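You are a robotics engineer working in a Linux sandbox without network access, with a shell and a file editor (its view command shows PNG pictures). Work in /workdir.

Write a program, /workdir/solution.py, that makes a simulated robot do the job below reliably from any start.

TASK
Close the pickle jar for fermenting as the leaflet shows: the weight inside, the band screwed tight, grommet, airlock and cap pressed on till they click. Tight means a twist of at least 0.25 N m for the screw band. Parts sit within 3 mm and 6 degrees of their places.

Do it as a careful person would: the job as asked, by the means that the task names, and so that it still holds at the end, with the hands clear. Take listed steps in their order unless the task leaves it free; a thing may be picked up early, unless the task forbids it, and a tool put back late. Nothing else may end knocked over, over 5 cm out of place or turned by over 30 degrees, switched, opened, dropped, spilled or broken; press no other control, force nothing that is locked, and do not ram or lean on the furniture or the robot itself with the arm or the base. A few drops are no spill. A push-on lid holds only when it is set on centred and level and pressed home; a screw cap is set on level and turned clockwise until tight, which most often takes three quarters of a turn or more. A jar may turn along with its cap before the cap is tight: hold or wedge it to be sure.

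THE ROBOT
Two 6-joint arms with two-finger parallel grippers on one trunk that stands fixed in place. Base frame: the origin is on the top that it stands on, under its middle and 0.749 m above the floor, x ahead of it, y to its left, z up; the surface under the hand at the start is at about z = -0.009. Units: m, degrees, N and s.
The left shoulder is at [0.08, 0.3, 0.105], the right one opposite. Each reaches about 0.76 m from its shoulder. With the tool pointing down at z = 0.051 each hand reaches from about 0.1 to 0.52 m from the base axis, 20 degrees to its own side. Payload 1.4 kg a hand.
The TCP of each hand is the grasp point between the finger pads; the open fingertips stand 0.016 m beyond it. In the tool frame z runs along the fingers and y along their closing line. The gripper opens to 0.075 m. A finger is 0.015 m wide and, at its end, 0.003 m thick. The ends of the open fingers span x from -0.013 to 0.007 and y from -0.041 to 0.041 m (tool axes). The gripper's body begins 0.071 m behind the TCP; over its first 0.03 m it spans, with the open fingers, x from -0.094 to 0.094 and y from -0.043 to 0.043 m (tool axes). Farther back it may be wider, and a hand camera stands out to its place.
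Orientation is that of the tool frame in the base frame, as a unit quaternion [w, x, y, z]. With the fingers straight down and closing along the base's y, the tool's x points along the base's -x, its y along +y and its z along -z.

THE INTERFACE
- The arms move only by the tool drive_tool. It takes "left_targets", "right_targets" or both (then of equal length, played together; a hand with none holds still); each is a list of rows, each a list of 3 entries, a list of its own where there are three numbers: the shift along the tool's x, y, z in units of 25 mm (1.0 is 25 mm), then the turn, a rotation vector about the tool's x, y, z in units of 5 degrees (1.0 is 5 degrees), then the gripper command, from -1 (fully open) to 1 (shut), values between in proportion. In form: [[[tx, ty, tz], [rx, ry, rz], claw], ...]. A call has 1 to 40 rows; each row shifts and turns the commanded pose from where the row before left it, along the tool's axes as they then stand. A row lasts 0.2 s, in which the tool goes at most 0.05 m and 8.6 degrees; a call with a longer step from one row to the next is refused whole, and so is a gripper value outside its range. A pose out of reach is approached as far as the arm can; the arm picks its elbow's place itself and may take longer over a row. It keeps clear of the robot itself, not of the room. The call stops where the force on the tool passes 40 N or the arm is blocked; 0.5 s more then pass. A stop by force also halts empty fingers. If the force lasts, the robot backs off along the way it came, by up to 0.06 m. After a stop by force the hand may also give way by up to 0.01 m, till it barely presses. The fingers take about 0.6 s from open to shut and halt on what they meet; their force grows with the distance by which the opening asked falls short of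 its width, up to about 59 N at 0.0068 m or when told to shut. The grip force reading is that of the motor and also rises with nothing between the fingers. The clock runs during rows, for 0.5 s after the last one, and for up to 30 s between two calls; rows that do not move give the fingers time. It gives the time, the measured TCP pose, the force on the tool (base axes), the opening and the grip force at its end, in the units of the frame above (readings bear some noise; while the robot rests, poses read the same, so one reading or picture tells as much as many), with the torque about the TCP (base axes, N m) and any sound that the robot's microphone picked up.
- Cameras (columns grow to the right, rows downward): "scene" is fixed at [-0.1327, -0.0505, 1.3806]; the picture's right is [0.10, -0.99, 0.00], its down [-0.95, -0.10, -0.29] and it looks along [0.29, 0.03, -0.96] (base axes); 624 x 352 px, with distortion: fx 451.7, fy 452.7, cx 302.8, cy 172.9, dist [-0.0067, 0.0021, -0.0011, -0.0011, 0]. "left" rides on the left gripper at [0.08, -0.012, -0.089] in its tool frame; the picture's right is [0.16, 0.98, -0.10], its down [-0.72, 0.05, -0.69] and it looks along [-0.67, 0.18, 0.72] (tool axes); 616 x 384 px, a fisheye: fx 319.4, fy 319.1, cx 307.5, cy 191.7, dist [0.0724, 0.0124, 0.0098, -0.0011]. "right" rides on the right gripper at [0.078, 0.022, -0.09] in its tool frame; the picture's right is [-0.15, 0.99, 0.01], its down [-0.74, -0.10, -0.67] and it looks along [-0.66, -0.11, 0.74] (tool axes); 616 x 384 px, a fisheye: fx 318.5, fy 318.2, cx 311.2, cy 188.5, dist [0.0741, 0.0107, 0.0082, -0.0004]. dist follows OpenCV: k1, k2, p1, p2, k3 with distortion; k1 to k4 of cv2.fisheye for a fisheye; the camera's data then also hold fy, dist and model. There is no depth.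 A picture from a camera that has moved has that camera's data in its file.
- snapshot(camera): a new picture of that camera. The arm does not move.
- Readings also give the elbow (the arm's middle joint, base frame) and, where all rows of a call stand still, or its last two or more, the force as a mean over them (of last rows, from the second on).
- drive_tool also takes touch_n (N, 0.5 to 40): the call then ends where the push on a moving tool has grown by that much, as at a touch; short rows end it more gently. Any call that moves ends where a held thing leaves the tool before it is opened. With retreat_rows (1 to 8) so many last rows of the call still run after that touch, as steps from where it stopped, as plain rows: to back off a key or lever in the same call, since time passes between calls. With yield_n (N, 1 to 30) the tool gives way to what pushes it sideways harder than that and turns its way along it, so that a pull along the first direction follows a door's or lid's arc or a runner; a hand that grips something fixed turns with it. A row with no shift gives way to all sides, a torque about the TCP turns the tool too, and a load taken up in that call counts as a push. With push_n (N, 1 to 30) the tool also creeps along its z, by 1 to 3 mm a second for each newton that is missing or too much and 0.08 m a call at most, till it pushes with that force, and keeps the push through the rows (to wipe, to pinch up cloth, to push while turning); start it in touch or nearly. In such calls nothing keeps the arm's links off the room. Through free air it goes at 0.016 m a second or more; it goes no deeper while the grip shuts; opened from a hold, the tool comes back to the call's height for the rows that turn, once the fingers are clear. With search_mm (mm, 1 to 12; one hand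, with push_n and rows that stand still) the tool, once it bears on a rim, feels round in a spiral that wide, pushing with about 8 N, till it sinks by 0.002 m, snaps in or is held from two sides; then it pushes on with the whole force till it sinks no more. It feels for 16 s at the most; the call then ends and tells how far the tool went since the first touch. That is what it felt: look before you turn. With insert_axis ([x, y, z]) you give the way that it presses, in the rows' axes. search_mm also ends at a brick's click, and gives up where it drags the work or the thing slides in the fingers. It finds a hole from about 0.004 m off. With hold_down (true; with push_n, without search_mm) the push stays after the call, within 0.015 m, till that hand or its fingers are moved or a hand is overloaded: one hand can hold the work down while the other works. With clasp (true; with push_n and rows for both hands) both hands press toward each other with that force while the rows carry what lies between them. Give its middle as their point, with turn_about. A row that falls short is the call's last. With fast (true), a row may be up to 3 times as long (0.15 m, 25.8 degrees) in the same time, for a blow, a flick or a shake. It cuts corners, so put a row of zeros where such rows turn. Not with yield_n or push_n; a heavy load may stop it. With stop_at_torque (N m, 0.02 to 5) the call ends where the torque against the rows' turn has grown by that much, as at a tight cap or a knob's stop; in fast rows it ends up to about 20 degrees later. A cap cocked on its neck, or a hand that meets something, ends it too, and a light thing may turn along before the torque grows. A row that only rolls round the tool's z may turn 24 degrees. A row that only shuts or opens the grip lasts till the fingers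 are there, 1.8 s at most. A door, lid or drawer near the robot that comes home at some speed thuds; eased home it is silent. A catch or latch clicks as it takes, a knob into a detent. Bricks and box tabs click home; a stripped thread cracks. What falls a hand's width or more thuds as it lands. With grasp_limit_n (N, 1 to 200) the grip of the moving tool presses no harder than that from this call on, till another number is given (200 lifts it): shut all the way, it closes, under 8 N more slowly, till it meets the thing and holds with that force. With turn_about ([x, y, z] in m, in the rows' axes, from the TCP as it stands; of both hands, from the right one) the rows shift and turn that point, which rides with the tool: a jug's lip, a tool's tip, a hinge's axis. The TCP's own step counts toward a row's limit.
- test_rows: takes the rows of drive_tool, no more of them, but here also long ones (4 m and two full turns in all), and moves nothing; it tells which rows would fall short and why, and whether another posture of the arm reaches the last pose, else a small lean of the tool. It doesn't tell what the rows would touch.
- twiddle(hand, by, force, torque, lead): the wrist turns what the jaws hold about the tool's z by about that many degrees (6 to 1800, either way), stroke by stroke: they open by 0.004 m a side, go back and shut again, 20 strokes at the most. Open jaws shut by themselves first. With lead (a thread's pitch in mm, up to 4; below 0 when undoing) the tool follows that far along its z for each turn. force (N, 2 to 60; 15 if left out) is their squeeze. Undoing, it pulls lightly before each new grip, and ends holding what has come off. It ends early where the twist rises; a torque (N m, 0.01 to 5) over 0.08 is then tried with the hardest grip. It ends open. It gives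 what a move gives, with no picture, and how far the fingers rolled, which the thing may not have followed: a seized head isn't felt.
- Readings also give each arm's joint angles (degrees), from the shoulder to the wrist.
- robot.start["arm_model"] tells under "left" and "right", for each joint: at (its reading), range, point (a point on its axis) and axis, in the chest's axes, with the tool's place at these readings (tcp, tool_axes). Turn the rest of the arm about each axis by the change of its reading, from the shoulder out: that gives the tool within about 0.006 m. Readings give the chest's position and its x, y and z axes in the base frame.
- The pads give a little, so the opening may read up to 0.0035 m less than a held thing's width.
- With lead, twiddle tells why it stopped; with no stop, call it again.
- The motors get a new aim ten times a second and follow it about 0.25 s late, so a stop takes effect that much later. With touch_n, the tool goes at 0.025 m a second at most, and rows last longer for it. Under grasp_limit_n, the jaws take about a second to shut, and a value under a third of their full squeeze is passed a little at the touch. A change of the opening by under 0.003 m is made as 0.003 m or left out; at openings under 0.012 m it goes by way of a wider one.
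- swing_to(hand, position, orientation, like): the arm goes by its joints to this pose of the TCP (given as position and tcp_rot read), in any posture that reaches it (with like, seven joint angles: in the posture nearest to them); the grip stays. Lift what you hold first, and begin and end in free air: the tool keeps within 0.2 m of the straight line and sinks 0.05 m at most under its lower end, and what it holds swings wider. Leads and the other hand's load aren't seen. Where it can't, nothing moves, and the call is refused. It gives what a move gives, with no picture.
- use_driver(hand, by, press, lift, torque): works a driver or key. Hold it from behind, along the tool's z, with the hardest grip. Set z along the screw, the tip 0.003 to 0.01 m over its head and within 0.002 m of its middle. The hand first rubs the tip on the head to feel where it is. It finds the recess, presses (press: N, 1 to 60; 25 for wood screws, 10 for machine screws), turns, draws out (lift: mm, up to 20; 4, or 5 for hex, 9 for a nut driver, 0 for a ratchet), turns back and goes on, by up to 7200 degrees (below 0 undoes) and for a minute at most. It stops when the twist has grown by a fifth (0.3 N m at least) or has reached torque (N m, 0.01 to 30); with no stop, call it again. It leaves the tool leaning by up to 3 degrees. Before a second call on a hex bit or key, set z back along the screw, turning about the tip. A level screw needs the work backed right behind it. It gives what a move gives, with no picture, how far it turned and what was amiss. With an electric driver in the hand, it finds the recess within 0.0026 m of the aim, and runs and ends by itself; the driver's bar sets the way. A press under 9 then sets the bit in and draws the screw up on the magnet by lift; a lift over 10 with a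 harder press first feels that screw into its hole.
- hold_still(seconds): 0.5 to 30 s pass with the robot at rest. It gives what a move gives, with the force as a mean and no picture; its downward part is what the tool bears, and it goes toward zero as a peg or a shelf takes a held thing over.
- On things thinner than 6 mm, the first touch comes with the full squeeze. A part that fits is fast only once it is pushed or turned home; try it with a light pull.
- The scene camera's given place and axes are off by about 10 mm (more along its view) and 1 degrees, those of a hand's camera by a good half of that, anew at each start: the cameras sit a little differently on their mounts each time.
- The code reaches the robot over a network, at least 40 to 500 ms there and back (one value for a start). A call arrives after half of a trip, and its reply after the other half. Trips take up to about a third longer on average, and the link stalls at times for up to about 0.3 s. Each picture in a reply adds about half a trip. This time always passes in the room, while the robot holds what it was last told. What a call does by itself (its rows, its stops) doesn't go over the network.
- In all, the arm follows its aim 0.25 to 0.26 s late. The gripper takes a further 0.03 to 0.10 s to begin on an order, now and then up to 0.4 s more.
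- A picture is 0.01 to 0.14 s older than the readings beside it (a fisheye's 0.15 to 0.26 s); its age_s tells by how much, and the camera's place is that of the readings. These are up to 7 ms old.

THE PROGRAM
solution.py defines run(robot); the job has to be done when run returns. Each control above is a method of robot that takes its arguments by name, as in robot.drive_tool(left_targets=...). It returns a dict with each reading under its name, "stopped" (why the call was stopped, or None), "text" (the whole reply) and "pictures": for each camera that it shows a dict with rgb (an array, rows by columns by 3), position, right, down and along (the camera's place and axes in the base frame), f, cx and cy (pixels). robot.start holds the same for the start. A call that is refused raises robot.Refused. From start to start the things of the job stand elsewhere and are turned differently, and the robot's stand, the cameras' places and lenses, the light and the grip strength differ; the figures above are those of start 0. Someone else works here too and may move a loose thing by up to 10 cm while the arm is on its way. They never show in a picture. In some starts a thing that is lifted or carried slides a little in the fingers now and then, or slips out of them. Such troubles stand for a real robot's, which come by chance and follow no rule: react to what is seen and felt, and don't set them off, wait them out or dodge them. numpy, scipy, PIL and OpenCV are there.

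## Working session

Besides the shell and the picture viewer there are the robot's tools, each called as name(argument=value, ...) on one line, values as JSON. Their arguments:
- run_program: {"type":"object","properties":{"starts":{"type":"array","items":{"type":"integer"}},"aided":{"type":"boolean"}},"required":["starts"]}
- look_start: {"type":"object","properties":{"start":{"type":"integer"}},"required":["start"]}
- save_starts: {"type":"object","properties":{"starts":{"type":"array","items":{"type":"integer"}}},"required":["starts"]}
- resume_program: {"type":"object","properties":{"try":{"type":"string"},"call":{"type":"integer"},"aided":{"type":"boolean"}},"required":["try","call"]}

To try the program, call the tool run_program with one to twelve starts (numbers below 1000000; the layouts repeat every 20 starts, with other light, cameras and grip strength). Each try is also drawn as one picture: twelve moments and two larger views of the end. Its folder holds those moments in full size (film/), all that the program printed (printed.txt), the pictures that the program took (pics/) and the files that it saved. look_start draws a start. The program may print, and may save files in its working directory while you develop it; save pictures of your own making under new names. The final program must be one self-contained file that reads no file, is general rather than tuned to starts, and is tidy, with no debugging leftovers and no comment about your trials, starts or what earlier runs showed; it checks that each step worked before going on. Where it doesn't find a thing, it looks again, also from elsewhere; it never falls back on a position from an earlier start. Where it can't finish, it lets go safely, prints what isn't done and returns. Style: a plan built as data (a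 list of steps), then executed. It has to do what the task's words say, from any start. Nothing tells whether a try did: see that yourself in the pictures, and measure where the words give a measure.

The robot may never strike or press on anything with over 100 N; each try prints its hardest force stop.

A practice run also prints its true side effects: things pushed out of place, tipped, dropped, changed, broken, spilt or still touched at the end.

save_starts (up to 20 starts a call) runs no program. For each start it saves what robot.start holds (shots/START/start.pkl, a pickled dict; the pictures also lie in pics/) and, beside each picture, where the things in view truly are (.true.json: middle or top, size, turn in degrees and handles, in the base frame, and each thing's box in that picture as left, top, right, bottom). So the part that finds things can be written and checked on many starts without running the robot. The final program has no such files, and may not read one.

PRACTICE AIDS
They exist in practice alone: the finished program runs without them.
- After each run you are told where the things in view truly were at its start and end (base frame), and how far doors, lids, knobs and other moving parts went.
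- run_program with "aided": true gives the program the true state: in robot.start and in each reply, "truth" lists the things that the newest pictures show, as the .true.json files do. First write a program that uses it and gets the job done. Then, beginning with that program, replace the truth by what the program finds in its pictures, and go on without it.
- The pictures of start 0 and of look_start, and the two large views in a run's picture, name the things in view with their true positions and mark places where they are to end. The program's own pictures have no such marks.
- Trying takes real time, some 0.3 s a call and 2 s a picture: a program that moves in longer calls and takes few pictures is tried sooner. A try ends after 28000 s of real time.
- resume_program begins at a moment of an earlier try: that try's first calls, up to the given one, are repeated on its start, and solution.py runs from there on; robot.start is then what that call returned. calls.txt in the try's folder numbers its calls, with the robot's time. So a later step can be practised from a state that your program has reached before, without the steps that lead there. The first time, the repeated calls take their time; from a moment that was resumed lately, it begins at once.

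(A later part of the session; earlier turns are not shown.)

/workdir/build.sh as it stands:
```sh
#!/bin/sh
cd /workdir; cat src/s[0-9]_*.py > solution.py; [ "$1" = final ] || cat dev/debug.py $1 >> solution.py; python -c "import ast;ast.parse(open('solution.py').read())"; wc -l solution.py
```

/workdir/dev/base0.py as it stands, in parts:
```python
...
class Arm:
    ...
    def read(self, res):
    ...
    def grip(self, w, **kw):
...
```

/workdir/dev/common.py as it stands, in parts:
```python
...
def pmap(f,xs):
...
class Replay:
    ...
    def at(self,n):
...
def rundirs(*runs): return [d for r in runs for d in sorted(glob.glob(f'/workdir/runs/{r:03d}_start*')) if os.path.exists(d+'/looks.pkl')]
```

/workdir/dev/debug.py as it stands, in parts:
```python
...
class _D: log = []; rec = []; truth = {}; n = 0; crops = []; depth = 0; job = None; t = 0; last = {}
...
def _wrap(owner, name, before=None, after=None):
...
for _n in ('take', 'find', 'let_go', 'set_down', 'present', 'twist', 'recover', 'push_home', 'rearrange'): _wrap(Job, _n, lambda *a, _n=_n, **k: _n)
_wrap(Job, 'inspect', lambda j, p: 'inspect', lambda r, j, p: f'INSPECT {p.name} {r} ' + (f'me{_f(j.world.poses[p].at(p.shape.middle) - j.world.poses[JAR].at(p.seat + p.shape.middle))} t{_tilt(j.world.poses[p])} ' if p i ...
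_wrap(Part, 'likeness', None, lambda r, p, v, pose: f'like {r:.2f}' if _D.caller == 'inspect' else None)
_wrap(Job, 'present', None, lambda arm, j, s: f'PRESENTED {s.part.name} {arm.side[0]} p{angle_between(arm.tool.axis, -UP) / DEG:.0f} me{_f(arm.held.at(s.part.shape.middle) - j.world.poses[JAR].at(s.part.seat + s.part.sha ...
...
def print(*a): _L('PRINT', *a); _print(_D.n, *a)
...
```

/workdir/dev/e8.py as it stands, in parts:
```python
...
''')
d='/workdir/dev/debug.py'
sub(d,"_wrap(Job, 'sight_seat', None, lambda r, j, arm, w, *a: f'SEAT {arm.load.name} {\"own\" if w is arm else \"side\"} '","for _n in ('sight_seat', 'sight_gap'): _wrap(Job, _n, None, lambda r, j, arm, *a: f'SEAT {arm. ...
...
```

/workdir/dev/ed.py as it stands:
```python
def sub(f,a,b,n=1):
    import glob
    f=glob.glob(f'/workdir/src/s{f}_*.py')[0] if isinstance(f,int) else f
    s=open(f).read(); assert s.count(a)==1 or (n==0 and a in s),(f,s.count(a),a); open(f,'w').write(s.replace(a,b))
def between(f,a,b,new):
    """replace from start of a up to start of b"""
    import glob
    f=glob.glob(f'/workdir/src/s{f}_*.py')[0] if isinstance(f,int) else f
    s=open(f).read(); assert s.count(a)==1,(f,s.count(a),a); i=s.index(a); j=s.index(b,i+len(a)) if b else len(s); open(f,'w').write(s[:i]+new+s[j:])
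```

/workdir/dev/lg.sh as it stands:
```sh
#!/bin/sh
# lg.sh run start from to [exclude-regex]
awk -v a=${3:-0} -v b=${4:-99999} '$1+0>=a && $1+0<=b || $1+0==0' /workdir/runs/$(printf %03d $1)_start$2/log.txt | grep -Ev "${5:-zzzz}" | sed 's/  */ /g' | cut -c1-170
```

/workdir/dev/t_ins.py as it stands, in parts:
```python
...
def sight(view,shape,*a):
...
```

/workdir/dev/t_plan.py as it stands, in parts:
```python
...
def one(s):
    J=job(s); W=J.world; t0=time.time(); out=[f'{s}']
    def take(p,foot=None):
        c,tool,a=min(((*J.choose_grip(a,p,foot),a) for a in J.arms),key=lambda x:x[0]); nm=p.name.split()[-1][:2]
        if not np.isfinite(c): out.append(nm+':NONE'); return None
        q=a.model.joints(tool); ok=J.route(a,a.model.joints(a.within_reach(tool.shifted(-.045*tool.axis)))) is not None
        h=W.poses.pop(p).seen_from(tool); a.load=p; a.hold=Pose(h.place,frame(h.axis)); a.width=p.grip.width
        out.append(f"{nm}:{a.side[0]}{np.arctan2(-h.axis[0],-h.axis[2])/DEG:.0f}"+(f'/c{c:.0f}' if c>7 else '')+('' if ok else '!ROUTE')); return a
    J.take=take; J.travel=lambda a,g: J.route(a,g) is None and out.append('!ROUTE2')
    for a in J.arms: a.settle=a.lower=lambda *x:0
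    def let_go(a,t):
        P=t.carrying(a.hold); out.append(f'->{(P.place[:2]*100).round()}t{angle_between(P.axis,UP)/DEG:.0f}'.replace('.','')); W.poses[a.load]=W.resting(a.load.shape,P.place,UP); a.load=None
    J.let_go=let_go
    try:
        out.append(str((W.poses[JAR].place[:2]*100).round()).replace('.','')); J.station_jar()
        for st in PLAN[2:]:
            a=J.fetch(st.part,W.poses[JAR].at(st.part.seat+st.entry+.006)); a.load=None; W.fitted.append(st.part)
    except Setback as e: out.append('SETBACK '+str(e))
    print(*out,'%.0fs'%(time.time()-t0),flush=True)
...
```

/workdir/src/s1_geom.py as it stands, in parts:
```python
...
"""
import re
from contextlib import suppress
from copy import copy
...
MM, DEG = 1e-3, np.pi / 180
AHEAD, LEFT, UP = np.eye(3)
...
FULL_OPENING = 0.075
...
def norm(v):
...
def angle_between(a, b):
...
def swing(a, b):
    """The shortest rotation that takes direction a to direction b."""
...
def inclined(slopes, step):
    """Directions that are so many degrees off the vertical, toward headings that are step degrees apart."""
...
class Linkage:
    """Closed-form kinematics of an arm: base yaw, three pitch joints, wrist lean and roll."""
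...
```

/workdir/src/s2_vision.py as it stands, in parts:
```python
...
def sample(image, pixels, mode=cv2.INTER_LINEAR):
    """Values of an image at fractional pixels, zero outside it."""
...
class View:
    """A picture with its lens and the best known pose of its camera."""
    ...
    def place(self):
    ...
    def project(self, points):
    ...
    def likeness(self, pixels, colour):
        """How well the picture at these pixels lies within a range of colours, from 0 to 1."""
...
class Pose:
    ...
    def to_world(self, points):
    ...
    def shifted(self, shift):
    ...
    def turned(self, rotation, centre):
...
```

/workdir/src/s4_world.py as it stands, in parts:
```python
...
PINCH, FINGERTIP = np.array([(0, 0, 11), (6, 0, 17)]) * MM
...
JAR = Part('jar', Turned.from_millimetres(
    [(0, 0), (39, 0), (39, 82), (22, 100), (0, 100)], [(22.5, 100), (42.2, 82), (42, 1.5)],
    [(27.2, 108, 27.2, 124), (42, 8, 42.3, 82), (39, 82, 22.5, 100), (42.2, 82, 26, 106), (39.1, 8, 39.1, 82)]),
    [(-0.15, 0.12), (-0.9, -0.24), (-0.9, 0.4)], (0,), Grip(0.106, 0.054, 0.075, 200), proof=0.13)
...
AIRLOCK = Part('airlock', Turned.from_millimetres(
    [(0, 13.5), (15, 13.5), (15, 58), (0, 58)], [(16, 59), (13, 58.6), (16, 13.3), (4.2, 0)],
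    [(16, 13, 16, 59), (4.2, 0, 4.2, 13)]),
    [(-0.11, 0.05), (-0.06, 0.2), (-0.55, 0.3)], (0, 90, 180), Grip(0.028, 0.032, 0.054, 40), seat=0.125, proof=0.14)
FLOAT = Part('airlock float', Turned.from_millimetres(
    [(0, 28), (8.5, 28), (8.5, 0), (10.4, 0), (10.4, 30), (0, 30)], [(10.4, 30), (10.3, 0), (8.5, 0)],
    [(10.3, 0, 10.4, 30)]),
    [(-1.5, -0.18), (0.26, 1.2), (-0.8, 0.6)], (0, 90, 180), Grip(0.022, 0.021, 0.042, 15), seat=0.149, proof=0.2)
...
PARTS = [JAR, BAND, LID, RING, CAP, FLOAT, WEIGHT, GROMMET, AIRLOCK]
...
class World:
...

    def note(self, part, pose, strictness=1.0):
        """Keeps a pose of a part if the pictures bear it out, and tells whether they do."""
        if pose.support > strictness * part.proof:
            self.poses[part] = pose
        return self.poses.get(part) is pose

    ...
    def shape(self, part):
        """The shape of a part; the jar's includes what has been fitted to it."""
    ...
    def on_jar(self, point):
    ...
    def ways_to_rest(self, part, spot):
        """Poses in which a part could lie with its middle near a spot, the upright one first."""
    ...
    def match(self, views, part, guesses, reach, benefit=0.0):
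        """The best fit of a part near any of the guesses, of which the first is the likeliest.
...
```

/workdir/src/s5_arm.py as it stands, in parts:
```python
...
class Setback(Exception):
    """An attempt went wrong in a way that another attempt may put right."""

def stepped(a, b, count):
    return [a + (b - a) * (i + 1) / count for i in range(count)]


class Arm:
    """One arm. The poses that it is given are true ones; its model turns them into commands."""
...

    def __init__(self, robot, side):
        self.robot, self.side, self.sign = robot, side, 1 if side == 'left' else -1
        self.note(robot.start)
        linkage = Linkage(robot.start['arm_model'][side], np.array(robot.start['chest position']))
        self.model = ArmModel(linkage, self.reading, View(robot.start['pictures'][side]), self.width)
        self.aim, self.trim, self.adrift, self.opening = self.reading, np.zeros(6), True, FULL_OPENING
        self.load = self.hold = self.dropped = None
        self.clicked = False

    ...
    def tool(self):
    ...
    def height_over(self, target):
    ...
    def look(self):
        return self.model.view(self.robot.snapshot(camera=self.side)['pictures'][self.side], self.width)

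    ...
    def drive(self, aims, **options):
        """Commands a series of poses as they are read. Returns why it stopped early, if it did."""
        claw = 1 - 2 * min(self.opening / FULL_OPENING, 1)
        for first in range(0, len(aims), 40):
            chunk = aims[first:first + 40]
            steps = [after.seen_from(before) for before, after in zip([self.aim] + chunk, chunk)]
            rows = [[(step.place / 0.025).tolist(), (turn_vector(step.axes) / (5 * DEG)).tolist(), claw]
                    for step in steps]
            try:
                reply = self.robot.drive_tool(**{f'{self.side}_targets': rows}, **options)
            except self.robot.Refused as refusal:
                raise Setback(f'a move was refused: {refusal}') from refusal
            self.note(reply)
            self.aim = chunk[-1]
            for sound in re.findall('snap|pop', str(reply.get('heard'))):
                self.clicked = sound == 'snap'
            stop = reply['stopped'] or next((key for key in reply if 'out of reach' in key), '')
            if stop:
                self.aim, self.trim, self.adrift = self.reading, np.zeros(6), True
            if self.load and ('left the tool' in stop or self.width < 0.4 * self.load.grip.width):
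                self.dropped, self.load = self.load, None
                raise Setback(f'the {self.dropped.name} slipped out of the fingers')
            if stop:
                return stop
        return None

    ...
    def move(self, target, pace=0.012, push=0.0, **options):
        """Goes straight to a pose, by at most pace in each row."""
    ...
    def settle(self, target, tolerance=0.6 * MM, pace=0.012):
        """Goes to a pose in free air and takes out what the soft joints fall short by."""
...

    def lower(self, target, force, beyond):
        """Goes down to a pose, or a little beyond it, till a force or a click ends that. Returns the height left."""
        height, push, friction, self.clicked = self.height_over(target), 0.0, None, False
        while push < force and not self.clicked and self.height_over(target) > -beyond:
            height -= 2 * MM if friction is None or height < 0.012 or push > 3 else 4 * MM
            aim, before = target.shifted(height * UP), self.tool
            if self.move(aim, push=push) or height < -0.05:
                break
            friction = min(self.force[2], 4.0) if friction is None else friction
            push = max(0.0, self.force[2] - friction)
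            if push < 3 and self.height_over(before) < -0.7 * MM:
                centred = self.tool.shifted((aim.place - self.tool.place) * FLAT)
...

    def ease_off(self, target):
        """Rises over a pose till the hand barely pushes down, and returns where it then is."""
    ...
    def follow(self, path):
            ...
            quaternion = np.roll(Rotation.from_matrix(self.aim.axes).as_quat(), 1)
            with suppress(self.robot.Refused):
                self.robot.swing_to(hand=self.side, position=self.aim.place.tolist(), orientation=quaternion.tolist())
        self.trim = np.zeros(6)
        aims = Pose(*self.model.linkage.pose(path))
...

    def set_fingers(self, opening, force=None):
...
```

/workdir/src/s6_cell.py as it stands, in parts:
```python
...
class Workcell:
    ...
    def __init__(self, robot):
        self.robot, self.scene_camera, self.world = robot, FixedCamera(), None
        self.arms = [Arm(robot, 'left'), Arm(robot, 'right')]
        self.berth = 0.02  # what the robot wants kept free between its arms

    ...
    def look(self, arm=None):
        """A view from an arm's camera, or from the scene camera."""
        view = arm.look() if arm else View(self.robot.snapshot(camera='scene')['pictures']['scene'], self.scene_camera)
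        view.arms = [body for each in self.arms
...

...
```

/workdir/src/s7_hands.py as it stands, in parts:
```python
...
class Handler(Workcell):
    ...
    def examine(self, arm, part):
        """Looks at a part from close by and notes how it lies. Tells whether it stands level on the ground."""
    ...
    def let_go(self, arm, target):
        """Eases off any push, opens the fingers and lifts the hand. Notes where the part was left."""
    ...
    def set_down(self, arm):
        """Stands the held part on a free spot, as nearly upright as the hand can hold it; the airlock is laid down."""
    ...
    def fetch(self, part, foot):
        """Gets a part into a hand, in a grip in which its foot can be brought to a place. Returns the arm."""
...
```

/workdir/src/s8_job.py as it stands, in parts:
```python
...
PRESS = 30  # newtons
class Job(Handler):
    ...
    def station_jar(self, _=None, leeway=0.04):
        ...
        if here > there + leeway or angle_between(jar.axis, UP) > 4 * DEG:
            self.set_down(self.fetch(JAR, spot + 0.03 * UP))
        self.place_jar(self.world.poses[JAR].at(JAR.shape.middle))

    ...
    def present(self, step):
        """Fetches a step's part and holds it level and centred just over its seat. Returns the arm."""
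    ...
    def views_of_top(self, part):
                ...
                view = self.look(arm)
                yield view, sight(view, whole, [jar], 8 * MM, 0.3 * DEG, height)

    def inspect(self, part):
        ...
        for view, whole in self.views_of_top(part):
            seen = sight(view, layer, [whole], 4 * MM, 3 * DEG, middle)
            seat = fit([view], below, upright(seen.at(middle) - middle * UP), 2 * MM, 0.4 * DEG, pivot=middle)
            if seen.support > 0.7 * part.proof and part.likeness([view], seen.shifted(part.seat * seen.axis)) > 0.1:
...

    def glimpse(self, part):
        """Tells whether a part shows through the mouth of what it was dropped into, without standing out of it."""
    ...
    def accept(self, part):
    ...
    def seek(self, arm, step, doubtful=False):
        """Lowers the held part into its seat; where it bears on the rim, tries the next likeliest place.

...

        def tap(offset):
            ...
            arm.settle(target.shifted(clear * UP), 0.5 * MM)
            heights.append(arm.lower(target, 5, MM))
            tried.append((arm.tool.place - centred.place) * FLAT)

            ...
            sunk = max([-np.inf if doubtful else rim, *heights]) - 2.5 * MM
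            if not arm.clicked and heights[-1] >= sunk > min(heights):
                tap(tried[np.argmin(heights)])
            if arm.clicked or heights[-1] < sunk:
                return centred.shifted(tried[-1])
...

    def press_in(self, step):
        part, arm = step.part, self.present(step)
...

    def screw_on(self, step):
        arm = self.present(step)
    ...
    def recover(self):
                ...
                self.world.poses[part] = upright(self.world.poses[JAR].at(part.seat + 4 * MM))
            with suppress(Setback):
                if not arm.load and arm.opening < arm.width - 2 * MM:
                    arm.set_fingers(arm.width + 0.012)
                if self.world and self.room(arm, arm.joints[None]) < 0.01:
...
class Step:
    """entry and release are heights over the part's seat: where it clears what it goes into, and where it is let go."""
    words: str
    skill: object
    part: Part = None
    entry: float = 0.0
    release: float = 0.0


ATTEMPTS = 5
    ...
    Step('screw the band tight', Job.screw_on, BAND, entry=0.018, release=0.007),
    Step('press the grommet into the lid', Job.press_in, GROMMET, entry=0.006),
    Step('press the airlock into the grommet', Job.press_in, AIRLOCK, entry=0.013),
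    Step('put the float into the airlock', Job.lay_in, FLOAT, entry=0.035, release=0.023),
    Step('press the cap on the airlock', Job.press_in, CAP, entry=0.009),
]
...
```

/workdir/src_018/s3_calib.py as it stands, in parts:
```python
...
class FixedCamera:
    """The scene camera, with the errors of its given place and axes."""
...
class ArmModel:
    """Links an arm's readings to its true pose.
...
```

View /workdir/v/a.png

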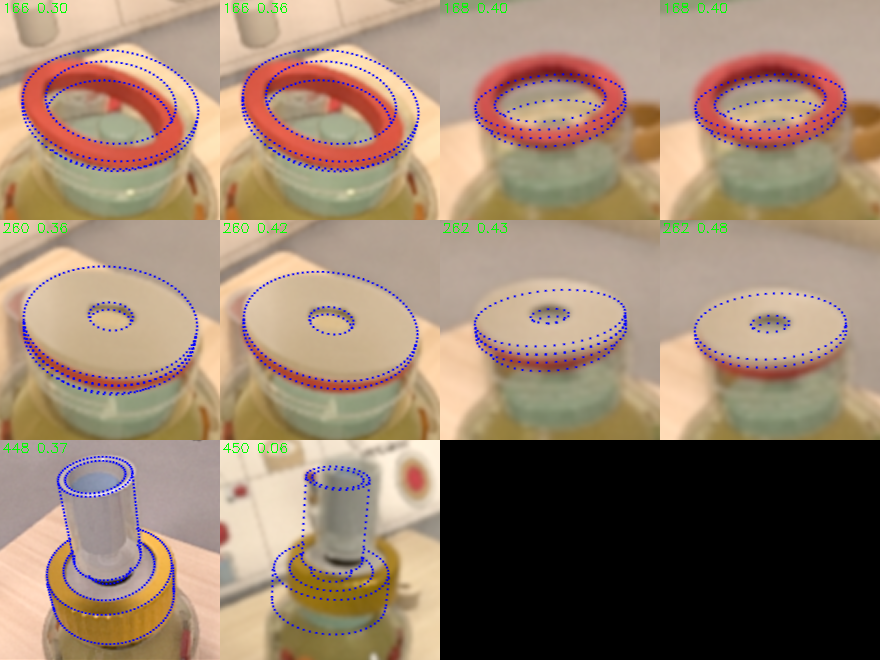

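```bash
cd /workdir/dev; cat > t_tone.py <<'EOF'
exec(open('common.py').read())
def one(d):
    R=Replay(d); out=[]
    for i,L in enumerate(R.looks):
        if L['caller']=='examine':
            v=R.at(L); W=R.job.world
            p=min(W.poses,key=lambda p:norm(W.poses[p].at(p.grip.height)-v.arm.tool.at(.055)))
            pose=W.match([v],p,W.ways_to_rest(p,W.poses[p].at(p.shape.middle))+[W.poses[p]],.014,1.0)
            U=v.project(pose.to_world(p.shape.core)); U=U[sample(v.clear,U)>.9]
            if len(U)>10 and pose.support>p.proof: out.append((p.name,R.name,np.median(sample(v.tones,U)-v.source.cast,0),p.likeness([v],pose),pose.support))
    return out
if __name__=='__main__':
    E=sum(pmap(one,rundirs(*map(int,sys.argv[1:]))),[])
    for p in PARTS:
        e=[x for x in E if x[0]==p.name]
        if not e: continue
        t=np.array([x[2] for x in e]); w=sorted(e,key=lambda x:x[3])[:2]
        print(p.name,len(e),'min',t.min(0),'max',t.max(0),'range',p.colour,'worst',[(x[1],round(float(x[3]),2)) for x in w],'minsup %.2f'%min(x[4] for x in e))
EOF
python t_tone.py 16 17 18; ls ../shots | wc -l; cat t_col.py | head -40
```

```text
jar 11 min [-0.07 -0.61 -0.4 ] max [ 0.05 -0.38 -0.12] range [(-0.15, 0.12), (-0.9, -0.24), (-0.9, 0.4)] worst [('018:31', 0.6), ('018:8', 0.62)] minsup 0.26
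screw band 10 min [ 0.2  -1.61 -0.43] max [ 0.29 -0.61 -0.06] range [(0.05, 0.45), (-1.5, -0.3), (-0.9, 0.7)] worst [('018:1', 0.34), ('017:1', 0.34)] minsup 0.50
vented lid 10 min [-0.07 -0.01 -0.11] max [0.03 0.12 0.33] range [(-0.18, 0.08), (-0.04, 0.28), (0.0, 1.2)] worst [('017:15', 0.23), ('018:3', 0.3)] minsup 0.44
sealing ring 12 min [ 0.82 -0.56 -0.29] max [ 1.   -0.01  0.11] range [(0.25, 1.3), (-0.9, 0.4), (-0.7, 0.7)] worst [('018:22', 0.83), ('018:31', 0.84)] minsup 0.66
airlock cap 4 min [ 1.05 -1.   -0.44] max [ 1.35  0.49 -0.  ] range [(0.22, 2.5), (-0.8, 1.2), (-0.8, 0.7)] worst [('018:38', 0.01), ('018:8', 0.98)] minsup 0.68
airlock float 13 min [-0.64  0.08 -0.86] max [-0.05  0.6  -0.05] range [(-1.5, -0.18), (0.26, 1.2), (-0.8, 0.6)] worst [('018:3', 0.02), ('017:15', 0.26)] minsup 0.25
glass weight 12 min [-0.19 -0.1  -0.51] max [-0.1   0.05 -0.13] range [(-0.32, -0.09), (-0.2, 0.06), (-0.6, 0.4)] worst [('018:22', 0.55), ('017:15', 0.6)] minsup 0.41
grommet 14 min [-0.07 -0.15 -1.96] max [ 0.05  0.13 -1.39] range [(-0.2, 0.2), (-0.25, 0.3), (-3.0, -0.6)] worst [('018:31', 0.86), ('017:1', 0.93)] minsup 0.36
airlock 8 min [-0.07  0.01 -0.26] max [0.02 0.13 0.07] range [(-0.11, 0.05), (-0.06, 0.2), (-0.55, 0.3)] worst [('018:34', 0.8), ('018:3', 0.9)] minsup 0.52
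40
exec(open('common.py').read())
FACE={'ring':(23.5,8),'lid':(17,9),'band':(26,20),'grommet':(7.5,14),'float':(4,28),'cap':(10,12),'weight':(14,10),'airlock':(5,45),'jar':(15,98)}
def feat(c): l=np.log(c+8); return np.stack([l[...,0]-l[...,1],l[...,2]-l[...,1],l.max(-1)],-1)
def one(s):
    M,V,T,b,G=calibrated(s); out=[]
    g=grid(spread(.30,.01),spread(.2,.01),[0]); d=box_distance(g[:,:2],BOARD_SIZE[:2]/2)
    for v in V[:11]:
        def col(P,mn=.8):
            k=v.sees(P)>.9
            return np.median(feat(sample(v.image,v.project(P[k]))),0) if k.mean()>mn else None
        w=col(b.to_world(g[d<-.01]),.1); tb=col(b.to_world(g[(d>.015)&(g[:,1]<.14)])-.015*UP,.1)
        if w is None or tb is None: continue
        for n,(r,z) in FACE.items():
            if T[n]['tilt']>3: continue
            c=col(G.to_world(foot(T[n]))+r*MM*heading(np.arange(20)*.314)+z*MM*UP)
            if c is not None: out.append((n,s,v.fisheye,c,w,tb))
        out+= [('wood',s,v.fisheye,w,w,tb),('table',s,v.fisheye,tb,w,tb)]
    return out
R=sum(pmap(one,range(20)),[]); pickle.dump(R,open('col.pkl','wb'))
COL={'ring':(255,120,0),'lid':(255,255,255),'band':(255,220,0),'grommet':(120,0,200),'float':(40,120,255),'cap':(255,0,60),'weight':(0,255,120),'airlock':(0,255,255),'jar':(130,160,0),'wood':(170,110,70),'table':(120,120,120)}
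ims=[]
for ax in (1,2):
  for a in (1,.5,0):
    im=np.zeros((450,560,3),np.uint8)
    for k in np.arange(-2,2.1,.5): cv2.line(im,(int(230+k*180),0),(int(230+k*180),450),(50,50,50)); cv2.line(im,(0,int(170-k*150)),(560,int(170-k*150)),(50,50,50))
    for n,s,f,c,w,tb in R:
        x=c-a*w-(1-a)*tb; cv2.circle(im,(int(230+x[0]*180),int(170-x[ax]*150)),1 if f else 2,COL[n],-1 if f else 1)
    ims.append(im)
sheet(ims,'/workdir/v/a.png',3)
for n in COL:
    X=np.array([c-(w+tb)/2 for k,s,f,c,w,tb in R if k==n and f]); print(n,np.median(X,0),np.percentile(X,5,0),np.percentile(X,95,0))
for s in (0,4,7): print(np.array([w for k,ss,f,c,w,tb in R if k=='wood' and ss==s]).T)
```

```bash
cd /workdir/dev; cat > /tmp/e.py <<'EOF'
from ed import *
sub(4,"[(0.05, 0.45), (-1.5, -0.3), (-0.9, 0.7)]","[(0.03, 0.55), (-2.8, -0.3), (-0.9, 0.7)]")
sub(4,"[(0.22, 2.5), (-0.8, 1.2), (-0.8, 0.7)]","[(0.3, 3.0), (-1.8, 1.6), (-0.9, 0.7)]")
sub(4,"[(0.25, 1.3), (-0.9, 0.4), (-0.7, 0.7)]","[(0.25, 1.5), (-1.1, 0.5), (-0.7, 0.7)]")
sub(4,"[(-0.18, 0.08), (-0.04, 0.28), (0.0, 1.2)]","[(-0.18, 0.08), (-0.08, 0.28), (-0.15, 1.2)]")
sub(4,"[(-1.5, -0.18), (0.26, 1.2), (-0.8, 0.6)]","[(-1.8, -0.14), (0.22, 1.4), (-0.9, 0.6)]")
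sub(8,"yield view, sight(view, whole, [jar], 8 * MM, 0.3 * DEG, height)","yield view, sight(view, whole, [jar], 0.014, 0.3 * DEG, height)")
sub(8,"""            seen = sight(view, layer, [whole], 4 * MM, 3 * DEG, middle)
""","""            guesses = [whole.turned(swing(UP, axis), whole.at(middle)) for axis in inclined((0, 7, 14), 45)]
            seen = sight(view, layer, guesses, 5 * MM, 3 * DEG, middle)
""")
EOF
PYTHONPATH=. python /tmp/e.py; python t_ins.py 17 18 | grep -v float | awk '/False|018:31|t[2-9]\.[0-9]|t[1-9][0-9]\./'; cat t_det.py; time python t_det.py | tail -30
```

```text
018:31 122 weight False me[ 0.9 -0. -1. ] t6.2 T[4. 6. 6.] t7 sup [0.33 0.27 0.3 0.23] like [0.7 0.76]
018:31 383 band True me[0. 0.4 0.8] t0.3 T[0. 0. 1.] t0 sup [0.6 0.62 0.53 0.54] like [0.84 0.76]
018:31 166 ring False me[0.2 0.6 0.5] t14.7 T[1. 5. 4.] t15 sup [0.29 0.66 0.42 0.61] like [0.98 0.92]
017:1 172 lid False T[ 70. 173. -120.] t0 sup [0.49 0.53 0.43 0.53] like [0. 0.]
018:31 260 lid False me[-0. 0.2 0.2] t8.9 T[0. 3. 3.] t9 sup [0.36 0.6 0.43 0.54] like [0.75 0.86]
exec(open('common.py').read())
def scene(k):
    """views, world, truth (in my frame) for a survey"""
    if isinstance(k,int):
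        M,V,T,b,G=calibrated(k); V=V[:11]; W=World.__new__(World); W.board=b; W.table=b.place[2]-.015
        for v in V: anchor(v,b)
        balance_colours(V,b); f=f'cache/leaf{k}.pkl'
        if not os.path.exists(f): L=spot_leaflet(V,b); pickle.dump((L.place,L.axes),open(f,'wb'))
        W.leaflet=Pose(*pickle.load(open(f,'rb'))); name=str(k)
    else:
        R=Replay(k); first=next(l for l in R.looks if l['world']); V=[]; name=R.name
        for l in [l for l in R.looks if not l['world']][-11:]:
            l=dict(l,scene=first['scene'],arms={h:dict(a,errors=first['arms'][h]['errors'],cast=first['arms'][h]['cast']) for h,a in l['arms'].items()}); V.append(R.at(l))
        T=V[-1].T; R.at(first); W=R.job.world; b=W.board; tb=T['board']
        for v in V: anchor(v,b)
        d=np.round((bearing(b.axes[:,0])-tb['yaw']*DEG)/np.pi)*np.pi
        G=b.carrying(Pose(np.zeros(3),np.eye(3)).seen_from(Pose(foot(tb)+.015*UP,about(UP,tb['yaw']*DEG+d))))
    W.poses={}; W.fitted=[]
    return name,V,W,{p:(G.to_world(np.array(T[p.name.split()[-1]]['centre'])),T[p.name.split()[-1]]['tilt']) for p in PARTS if p.name.split()[-1] in T}
def one(k):
    name,V,W,T=scene(k); out=[name]; m=W.match; t0=time.process_time(); res={}
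    for p in PARTS:
        F=[]; W.match=lambda *a:F.append(m(*a)) or F[-1]
        P=W.search(V,p); ok=W.note(p,P); c,t=T[p]; e=(P.at(p.shape.middle)-c)*1e3; dt=angle_between(P.axis,UP)/DEG-t
        good=[(i,f.support) for i,f in enumerate(F) if norm(f.at(p.shape.middle)-c)<.012]; bad=max([f.support for f in F if norm(f.at(p.shape.middle)-c)>=.012],default=0)
        res[p.name]=(e,P.support,bad)
        if not ok or norm(e)>7 or abs(dt)>8 or bad>p.proof*.8 or P.support<1.3*p.proof: out.append(f"\n   {p.name} {ok} s{P.support:.2f} e{e.round()} t{t} dt{dt:.0f} good{[(i,round(float(s),2)) for i,s in good]} bad{bad:.2f}")
    if len(out)>1: print(*out,flush=True)
    return res
if __name__=='__main__':
    os.makedirs('cache',exist_ok=True)
    K=[k for a in sys.argv[1:] for k in (range(20) if a=='old' else [rundir(*map(int,a.split(':')))] if ':' in a else rundirs(int(a)))]
    R=pmap(one,K)
    for p in PARTS: print(p.name,np.median([r[p.name][0] for r in R],0),'s',np.percentile([r[p.name][1] for r in R],[0,10,50]),'bad',np.percentile([r[p.name][2] for r in R],[50,90,100]))
numpy/_core/fromnumeric.py:3860: RuntimeWarning: Mean of empty slice.
  return _methods._mean(a, axis=axis, dtype=dtype,
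numpy/_core/_methods.py:144: RuntimeWarning: invalid value encountered in scalar divide
  ret = ret.dtype.type(ret / rcount)
Traceback (most recent call last):
  File "/workdir/dev/t_det.py", line 34, in <module>
    for p in PARTS: print(p.name,np.median([r[p.name][0] for r in R],0),'s',np.percentile([r[p.name][1] for r in R],[0,10,50]),'bad',np.percentile([r[p.name][2] for r in R],[50,90,100]))
                                                                            ~~~~~~~~~~~~~^^^^^^^^^^^^^^^^^^^^^^^^^^^^^^^^^^^^^
IndexError: index -1 is out of bounds for axis 0 with size 0

real	0m0.460s
user	0m0.397s
sys	0m0.067s
```

```bash
cd /workdir/dev; (python t_det.py old 17 18 > /tmp/det.txt 2>&1 &) ; for d in ../runs/01[678]_start*; do echo "$(basename $d): $(grep -E "heard|=== (press|put|screw)" $d/log.txt | sed -E "s/.*=== [a-z]+ the ([a-z]+).*/|\1:/; s/ *([0-9]+) .*! ([a-z])[a-z_]+ .*'heard': '([^']*)'.*/\1\2[\3]/" | tr '\n' ' ')"; done; python - <<'EOF'
import pickle
r=pickle.load(open('/workdir/runs/018_start1/rec.pkl','rb'))
print([t for t in r[-1][2]['truth'] if t['name'] in('airlock','screw band')])
print({k:v for k,v in r[-1][2].items() if k not in('truth','pictures')})
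EOF
```

```text
016_start1: |band: |grommet: 
016_start14: |band: |grommet: 
016_start19: 
016_start3: |band: |grommet: 
017_start1: |band: |grommet: 
017_start15: |band: |grommet: 357d[snap] |airlock: 405d[snap] 406d[pop] 407d[snap] |float: 
017_start3: |band: |grommet: 505d[snap] |airlock: 554d[snap] |float: 
017_start8: 
018_start1: |band: |grommet: 342d[snap] |airlock: 390d[snap] |float: |cap: 482d[snap] 
018_start22: |band: |grommet: 344d[snap] |airlock: 390d[snap] |float: |cap: 483d[snap, pop] 484d[snap] 485d[pop] 486d[snap] 
018_start26: 
018_start3: |band: |grommet: 348d[snap] |airlock: 395d[snap] 396d[pop] 397d[snap] |float: 
018_start31: |band: |grommet: 
018_start34: |band: |grommet: 367d[snap] |airlock: 417d[snap] 418d[pop] 419d[snap] |float: 
018_start38: |band: |grommet: 383d[snap] |airlock: 429d[snap] |float: |cap: 527d[snap] 528d[pop] 529d[snap] 
018_start8: |band: |grommet: 389d[snap] |airlock: 438d[snap] 439d[pop] 440d[snap] |float: |cap: 540d[snap] 
[{'name': 'screw band', 'centre': [0.239, 0.001, 0.131], 'size': [0.061, 0.062, 0.02], 'yaw': -95.0, 'tilt': 0, 'foot_top_z': [0.121, 0.141]}, {'name': 'airlock', 'centre': [0.24, 0.001, 0.163], 'size': [0.032, 0.032, 0.059], 'yaw': -100.0, 'tilt': 0, 'foot_top_z': [0.133, 0.192]}]
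{'stopped': None, 'time_s': 983.8, 'left_position': [0.2139, 0.4543, 0.2722], 'left_tcp_rot': [0.273, -0.369, 0.881, 0.113], 'left_force': [0.3, 1.5, 2.2], 'left_mean force': [0.83, 1.05, 2.23], 'left_moment': [-0.01, 0.06, 0.02], 'left_gripper_width': 0.0746, 'left_gripper_force': 0.1, 'left_joint angles': [-45.1, -23.6, 0.0, 91.4, 77.8, 90.1, 0.3], 'left_elbow': [-0.0, 0.239, 0.3472], 'right_position': [0.2112, -0.4538, 0.2724], 'right_tcp_rot': [0.276, 0.371, 0.879, -0.117], 'right_force': [0.6, 0.1, 3.0], 'right_mean force': [0.9, -0.43, 2.46], 'right_moment': [-0.03, 0.02, -0.02], 'right_gripper_width': 0.0749, 'right_gripper_force': 0.0, 'right_joint angles': [-45.3, -24.4, 0.0, 91.8, 77.7, 90.3, 0.4], 'right_elbow': [-0.0031, -0.2371, 0.346], "right joints allow a turn about the tool's z of": [130.0, -130.0], 'chest position': [0.0001, -0.0, 0.105], 'chest axes': [[1.0, 0.0, 0.0], [0.0, 1.0, 0.0], [0.0, 0.0, 1.0]]}
```

```bash
cd /workdir/dev; ./lg.sh 18 22 474 490 'sight |blend|hold |watch'; ./lg.sh 18 3 388 399 'sight |blend|hold |watch'
```

```text
 0 === look over the table t=0.0
 474 r n3 (261 10 211) e(-2.4 -6.9 -3.5) F(1 1 1) Mz-0.01 w37.8 me(-0.7 -0.6 4.1) t0.1 T(0 0 3) t2
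 475 r n3 (261 10 209) e(-2.6 -7.3 -2.9) F(2 3 5) Mz0.04 w37.8 me(-0.5 -0.6 2.7) t0.1 T(0 0 1) t2
 476 r n3 (261 10 209) e(-2.0 -6.0 -1.0) F(2 3 7) Mz0.02 w37.8 me(-0.7 -0.6 2.2) t0.1 T(0 0 1) t2
 477 r n3 (261 10 208) e(-1.0 -3.9 0.8) F(-1 -2 5) Mz0.00 w37.8 me(-0.9 -0.4 1.5) t0.1 T(0 0 1) t2
 478 r n3 (261 10 208) e(-2.1 -5.8 2.0) F(0 -0 11) Mz0.02 w37.8 me(-0.3 -0.3 1.1) t0.2 T(0 0 1) t1
 478 LOWERED 1.1 T(0 0 1) t1
 479 r n2 (261 10 208) e(-2.3 -5.9 2.2) F(1 1 10) Mz-0.01 w37.8 me(-0.5 -0.3 1.2) t0.5 T(0 0 1) t1
 479 lower (30, 0.016)
 480 r n3 (262 10 209) e(-2.9 -7.4 -0.6) F(-2 -3 0) Mz-0.03 w37.8 me(-0.2 -0.2 2.1) t0.2 T(0 0 1) t1
 481 r n3 (261 10 208) e(-3.2 -7.3 0.9) F(1 1 9) Mz-0.01 w37.8 me(-0.6 -0.1 1.5) t0.4 T(0 0 1) t1
 482 r n3 (261 10 207) e(2.5 0.7 4.3) F(-0 -1 10) Mz-0.01 w37.8 me(-0.5 -0.7 0.6) t0.7 T(0 0 1) t1
 483 ! drive_tool {'heard': 'snap, pop'}
 483 r n3 (261 10 206) e(2.4 1.2 5.2) F(-1 -1 11) Mz0.00 w37.4 me(-1.0 -0.8 -0.6) t0.9 T(0 0 0) t0
 484 ! drive_tool {'heard': 'snap'}
 484 r n3 (261 10 206) e(2.9 2.2 7.0) F(0 -1 16) Mz-0.02 w37.4 me(-1.1 -0.7 -1.0) t0.8 T(0 0 0) t0
 484 LOWERED -1.0 T(0 0 0) t0
 484 let_go
 485 ! drive_tool {'heard': 'pop'}
 485 r n4 (261 11 207) e(-3.7 -6.5 -0.6) F(-2 -3 -0) Mz0.01 w37.4 me(-1.1 0.7 0.8) t0.5 T(0 1 0) t1
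 486 ! drive_tool {'heard': 'snap'}
 486 r n2 (262 13 206) e(-2.3 -4.7 -1.8) F(-2 -3 -3) Mz0.01 w47.6 T(0 0 0) t0
 487 r n6 (263 14 225) e(-1.2 -3.8 -1.5) F(-2 -3 -4) Mz-0.01 w47.6 T(0 0 0) t0
 488 r n5 (256 4 252) e(-2.0 -3.7 -1.6) F(-2 -3 -4) Mz0.02 w47.6 T(0 0 0) t0
 488 inspect
 489 r n4 (232 -31 239) e(-2.0 -6.3 -2.5) F(1 1 2) Mz-0.03 w74.5 T(0 0 0) t0
 490 like 0.98
 0 === look over the table t=0.0
 388 r n3 (289 2 182) e(-2.2 -0.9 0.4) F(-0 -0 9) Mz-0.01 w30.6 me(-0.2 0.0 0.3) t0.8 T(0 0 1) t1
 388 LOWERED 0.3 T(0 0 1) t1
 389 r n2 (289 2 182) e(-1.7 -1.1 0.5) F(-3 -3 4) Mz0.01 w30.6 me(0.3 -0.2 0.5) t0.7 T(0 0 1) t1
 389 lower (30, 0.016)
 390 r n3 (289 2 182) e(-1.8 -0.4 -1.1) F(-3 -4 -1) Mz-0.01 w30.6 me(-0.2 0.2 1.1) t0.6 T(0 0 1) t1
 391 r n3 (289 2 182) e(-1.7 -0.8 0.6) F(2 2 9) Mz0.00 w30.6 me(-0.1 -0.2 0.8) t0.6 T(0 0 1) t1
 392 r n3 (288 1 181) e(1.1 3.3 2.8) F(2 2 12) Mz-0.03 w30.6 me(-0.8 -0.4 -0.1) t1.0 T(0 0 1) t1
 393 r n3 (289 1 181) e(2.8 4.6 4.6) F(-1 -1 11) Mz0.04 w30.6 me(-0.3 -0.5 -0.5) t0.8 T(0 0 1) t1
 394 r n3 (289 1 181) e(2.7 4.0 6.3) F(1 1 15) Mz0.00 w30.6 me(-0.2 -0.8 -0.8) t1.0 T(0 0 1) t1
 395 ! drive_tool {'heard': 'snap'}
 395 r n3 (289 1 179) e(3.9 5.6 7.4) F(1 2 20) Mz-0.05 w30.6 me(-0.3 -0.9 -2.1) t1.5 T(0 0 1) t1
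 395 LOWERED -2.2 T(0 0 1) t1
 395 let_go
 396 ! drive_tool {'heard': 'pop'}
 396 r n4 (290 2 181) e(-0.9 -0.2 -0.9) F(-3 -3 0) Mz-0.04 w30.6 me(0.7 0.4 -0.3) t0.6 T(1 0 -0) t1
 397 ! drive_tool {'heard': 'snap'}
 397 r n2 (289 2 179) e(-1.9 -0.6 -2.6) F(0 0 1) Mz0.02 w41.4 T(1 0 -0) t0
 398 r n6 (290 4 198) e(-0.7 1.4 -3.1) F(-3 -4 -4) Mz0.02 w41.4 T(1 0 -0) t0
 399 r n5 (285 -3 227) e(-0.6 2.0 -2.4) F(-3 -4 -4) Mz0.00 w41.4 T(1 0 -0) t0
 399 inspect
```

```bash
cd /workdir/dev; cat /tmp/det.txt; cat > /tmp/e.py <<'EOF'
from ed import *
sub(1,"import re\n","")
sub(5,'''def stepped(a, b, count):''','''class Link:
    """The robot's controls. Counts the push fits that were heard to snap home and not to pop out again."""

    def __init__(self, robot):
        self.robot, self.clicks = robot, 0

    def call(self, control, **arguments):
        try:
            reply = getattr(self.robot, control)(**arguments)
        except self.robot.Refused as refusal:
            raise Setback(f'{control} was refused: {refusal}') from refusal
        heard = str(reply.get('heard'))
        self.clicks += heard.count('snap') - heard.count('pop')
        return reply

    def picture(self, camera):
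        return self.call('snapshot', camera=camera)['pictures'][camera]


def stepped(a, b, count):''')
between(5,"    def __init__(self, robot, side):","    def note(",'''    def __init__(self, link, side):
        self.link, self.side, self.sign = link, side, 1 if side == 'left' else -1
        start = link.robot.start
        self.note(start)
        linkage = Linkage(start['arm_model'][side], np.array(start['chest position']))
        self.model = ArmModel(linkage, self.reading, View(start['pictures'][side]), self.width)
        self.aim, self.trim, self.adrift, self.opening = self.reading, np.zeros(6), True, FULL_OPENING
        self.load = self.hold = self.dropped = None

''')
sub(5,"self.robot.snapshot(camera=self.side)['pictures'][self.side]","self.link.picture(self.side)")
between(5,"            try:\n                reply = self.robot.drive_tool","            stop = reply[",'''            reply = self.link.call('drive_tool', **{f'{self.side}_targets': rows}, **options)
            self.note(reply)
            self.aim = chunk[-1]
''')
between(5,"    def lower(self","            height -= 2",'''    def lower(self, target, force, beyond, clicks=np.inf):
        """Goes down to a pose, or a little beyond, till a force or a count of clicks is reached. Returns the height left."""
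        height, push, friction = self.height_over(target), 0.0, None
        while push < force and self.link.clicks < clicks and self.height_over(target) > -beyond:
''')
sub(5,"""            with suppress(self.robot.Refused):
                self.robot.swing_to(hand=self.side, position=self.aim.place.tolist(), orientation=quaternion.tolist())
""","""            with suppress(Setback):
                self.link.call('swing_to', hand=self.side, position=self.aim.place.tolist(), orientation=quaternion.tolist())
""")
sub(6,"""        self.robot, self.scene_camera, self.world = robot, FixedCamera(), None
        self.arms = [Arm(robot, 'left'), Arm(robot, 'right')]
""","""        self.link, self.scene_camera, self.world = Link(robot), FixedCamera(), None
        self.arms = [Arm(self.link, 'left'), Arm(self.link, 'right')]
""")
sub(6,"View(self.robot.snapshot(camera='scene')['pictures']['scene'], self.scene_camera)","View(self.link.picture('scene'), self.scene_camera)")
sub(8,"""            self.set_down(self.fetch(JAR, spot + 0.03 * UP))
""","""            arm = self.fetch(JAR, spot + 0.03 * UP)
            self.set_down(arm)
            if not self.examine(arm, JAR):
                raise Setback('the jar does not stand level')
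""")
sub(8,"heights.append(arm.lower(target, 5, MM))","heights.append(arm.lower(target, 5, MM, step.clicks))")
sub(8,"if not arm.clicked and heights[-1] >= sunk","if not self.clicked(step) and heights[-1] >= sunk")
sub(8,"if arm.clicked or heights[-1] < sunk","if self.clicked(step) or heights[-1] < sunk")
between(8,"    def press_in(self","    def screw_on",'''    def drop_in(self, step):
        part, world = step.part, self.world
        if not (part in world.poses and world.on_jar(world.poses[part].place) and self.glimpse(part)):
            arm = self.present(step)
            self.let_go(arm, self.seek(arm, step))
            if not self.glimpse(part):
                raise Setback(f'the {part.name} has not dropped into its place')
        self.accept(part)

    def clicked(self, step):
        return self.link.clicks >= step.clicks

    def press_in(self, step):
        part, arm = step.part, self.present(step)
        for doubtful in (False, True):
            target = self.seek(arm, step, doubtful)
            if self.clicked(step) or angle_between(target.axis, -UP) > 42 * DEG:
                break
            arm.set_fingers(0.0, 50)
            arm.lower(target, PRESS, 0.016, step.clicks)
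            if self.clicked(step):
                break
            arm.ease_off(target)
        self.let_go(arm, target)
        if not self.clicked(step) and part is not AIRLOCK:
            self.push_home(arm, step, target)
        if not self.clicked(step):
            raise Setback(f'the {part.name} did not click')
        self.accept(part)

    def push_home(self, arm, step, target):
        """Presses with the fingertips on the top of a part that was let go at a pose."""
        part = step.part
        top = target.shifted(self.world.poses[part].at(part.shape.height) - target.to_world(FINGERTIP))
        arm.move(top.shifted(0.016 * UP))
        arm.set_fingers(0.45 * part.grip.width)
        arm.settle(top.shifted(8 * MM * UP), MM)
        arm.lower(top, PRESS, 0.018, step.clicks)
        arm.move(arm.ease_off(top).shifted(0.025 * UP))

''')
between(8,'    """entry and release are',"    words: str",'''    """entry and release are heights over the part's seat: where it clears what it goes into, and where it is let go.

    clicks is how many push fits have to be home at the end of the step.
    """
''')
sub(8,"    release: float = 0.0\n","    release: float = 0.0\n    clicks: float = np.inf\n")
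sub(8,"GROMMET, entry=0.006)","GROMMET, entry=0.006, clicks=1)")
sub(8,"AIRLOCK, entry=0.013)","AIRLOCK, entry=0.013, clicks=2)")
sub(8,"CAP, entry=0.009)","CAP, entry=0.009, clicks=3)")
sub(8,"Job.lay_in, FLOAT","Job.drop_in, FLOAT")
D='/workdir/dev/debug.py'
sub(D,"_wrap(Job, 'inspect', lambda j, p: 'inspect',","for _n in ('inspect', 'glimpse'): _wrap(Job, _n, lambda j, p: 'inspect',")
sub(D,"f'like {r:.2f}' if _D.caller == 'inspect'","f'like {r:.2f}' if _D.caller in ('inspect', 'glimpse')")
EOF
PYTHONPATH=. python /tmp/e.py; grep -n "clicked\|\.robot" ../src/*.py | grep -v "self.clicked(step)"; cd ..; ./build.sh
```

```text
../src/s5_arm.py:13:        self.robot, self.clicks = robot, 0
../src/s5_arm.py:17:            reply = getattr(self.robot, control)(**arguments)
../src/s5_arm.py:18:        except self.robot.Refused as refusal:
../src/s5_arm.py:38:        start = link.robot.start
../src/s8_job.py:165:    def clicked(self, step):
1979 solution.py
```

```bash
cd /workdir/dev; while pgrep -f t_det.py >/dev/null; do sleep 3; done; cat /tmp/det.txt; sed -i 's/    J.let_go=let_go/    J.let_go=let_go; J.examine=lambda *a:True/' t_plan.py; python t_plan.py
```

```text
5 
   jar True s0.40 e[-1. -1. -0.] t0 dt1 good[(2, 0.4)] bad0.15
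6 
   jar True s0.13 e[-8.  3.  3.] t0 dt0 good[(0, 0.09), (2, 0.13)] bad0.00 
   airlock True s0.34 e[-0. -0.  1.] t0 dt0 good[(0, 0.34)] bad0.12
7 
   airlock cap True s0.40 e[-2. -2.  2.] t37 dt-34 good[(0, 0.39), (2, 0.4)] bad0.21
8 
   airlock True s0.28 e[ 2. -1. -3.] t0 dt1 good[(0, 0.28)] bad0.18
9 
   vented lid True s0.39 e[-1. -1. -3.] t0 dt1 good[(2, 0.39)] bad0.04
11 
   airlock True s0.17 e[ 0. -0. -3.] t0 dt1 good[(0, 0.17)] bad0.02
16 
   jar True s0.18 e[-7.  2.  2.] t0 dt0 good[(2, 0.18)] bad0.07
17 
   vented lid True s0.63 e[-2. -1. -7.] t0 dt1 good[(2, 0.63)] bad0.09 
   airlock True s0.26 e[1. 1. 0.] t0 dt1 good[(0, 0.26)] bad0.20
017:8 
   airlock True s0.27 e[ 2. -1. -3.] t0 dt1 good[(0, 0.27)] bad0.20
018:31 
   airlock True s0.32 e[-1.  1. -0.] t0 dt1 good[(0, 0.32)] bad0.14
018:8 
   airlock True s0.27 e[ 2. -1. -3.] t0 dt1 good[(0, 0.27)] bad0.19
jar [-1.25 -0.37 -0.52] s [0.13 0.22 0.31] bad [0.   0.06 0.15]
screw band [ 0.06  0.49 -0.47] s [0.43 0.49 0.59] bad [0.02 0.05 0.18]
vented lid [-0.07  0.31  0.32] s [0.39 0.56 0.67] bad [0.05 0.15 0.18]
sealing ring [ 0.1   0.53 -0.27] s [0.48 0.52 0.68] bad [0.17 0.22 0.24]
airlock cap [ 0.14 -0.59 -0.39] s [0.4  0.54 0.63] bad [0.02 0.11 0.21]
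airlock float [-0.77 -0.15 -0.35] s [0.27 0.45 0.64] bad [0.   0.01 0.03]
glass weight [-0.06  0.23 -0.82] s [0.19 0.25 0.38] bad [0.01 0.05 0.09]
grommet [-0.65 -0.09 -2.  ] s [0.29 0.36 0.5 ] bad [0.05 0.1  0.15]
airlock [ 0.5  -0.14 -0.29] s [0.17 0.22 0.31] bad [0.05 0.18 0.2 ]
1 [31 10] ja:l12 ->[25  0]t0 we:l12 ri:l10 li:l12 ba:l12 gr:r22 ai:r16 fl:r24 ca:r20 3s
0 [30 16] we:NONE we:l-5 ->[22 -3]t0 we:l10 ri:l10 li:l10 ba:l10 gr:l10 ai:l10 fl:l22 ca:l16 4s
2 [35  4] ja:l10 ->[27  1]t0 we:l10 ri:l10 li:l10 ba:l34 gr:r12 ai:r18 fl:r30 ca:r22 3s
3 [20 13] ja:l12 ->[29  0]t0 we:l12 ri:l10 li:r24 ba:l12 gr:r30 ai:r16 fl:r22 ca:r20 3s
5 [34  7] ja:l10 ->[28 -0]t0 we:l12 ri:l10 li:NONE li:l-25 ->[40 19]t12 li:l12 ba:l24 gr:r22 ai:r16 fl:l24 ca:r20 4s
4 [15  6] ja:l10 ->[27  0]t0 we:l10 ri:l10 li:l10 ba:l10 gr:l10 ai:r16 fl:NONE fl:NONE ja:r10 ->[28 -0]t0 fl:NONE fl:NONE ja:r10 ->[28 -0]t0 fl:NONE fl:NONE ja:r10 ->[28 -0]t0 SETBACK there is no good grip on the airlock float 6s
6 [41  5] ja:r18 ->[37  0]t0 we:l22 ri:r14 li:l24 ba:l22 gr:r36 ai:r20 fl:r26 ca:r24 3s
7 [41 19] ja:l10 ->[23  0]t0 we:r10 ri:l10 li:NONE li:l-25 ->[39 13]t18 li:l10 ba:r28 gr:l10 ai:r16 fl:r24 ca:r20 4s
8 [ 30 -18] ja:r18 ->[35  6]t0 we:l12 ri:l10 li:r28 ba:r20 gr:l34 ai:l16 fl:l24 ca:l22 3s
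9 [18 18] ja:l14 ->[29  0]t0 we:r32/c7 ri:r10 li:r28 ba:l16 gr:l16 ai:r18 fl:r24 ca:r22 3s
11 [ 23 -18] ja:r14 ->[24  5]t0 we:r30 ri:l10 li:l10 ba:l10 gr:r34 ai:r20 fl:l24 ca:l20 4s
10 [22  4] we:NONE we:l-0 ->[44 30]t0 we:l10 ri:r14 li:l10 ba:l10 gr:r22 ai:l12 fl:l22 ca:l22 5s
12 [30 -9] ja:r14 ->[28 -0]t0 we:l12 ri:l10 li:l10 ba:l12 gr:l24 ai:r20 fl:l24 ca:r24 3s
13 [28 16] we:l10 ri:r36/c10 li:NONE li:NONE ja:l10 ->[21  0]t0 li:r28 ba:l10 gr:l10 ai:r12 fl:r20 ca:r16 4s
14 [28  7] ja:l10 ->[29  0]t0 we:r24 ri:l10 li:l10 ba:l22 gr:r10 ai:r16 fl:r22 ca:r20 4s
15 [ 27 -15] ja:r10 ->[29 -0]t0 we:l14 ri:r10 li:l14 ba:l14 gr:r14 ai:r18 fl:r28 ca:r22 3s
16 [40  4] ja:l14 ->[31  0]t0 we:r28 ri:l14 li:l16 ba:l16 gr:r16 ai:l20 fl:l28 ca:r24 3s
17 [28 -4] we:r12 ri:l14 li:r10 ba:l16 gr:r10 ai:r14 fl:r22 ca:r18 3s
18 [44 13] ja:l16 ->[27 -6]t0 we:l18 ri:l32 li:r10 ba:l18 gr:r10 ai:r14 fl:r22 ca:r18 3s
19 [20 -5] we:l12 ri:l12 li:l12 ba:l12 gr:l12 ai:r16 fl:l26 ca:r22 3s
```

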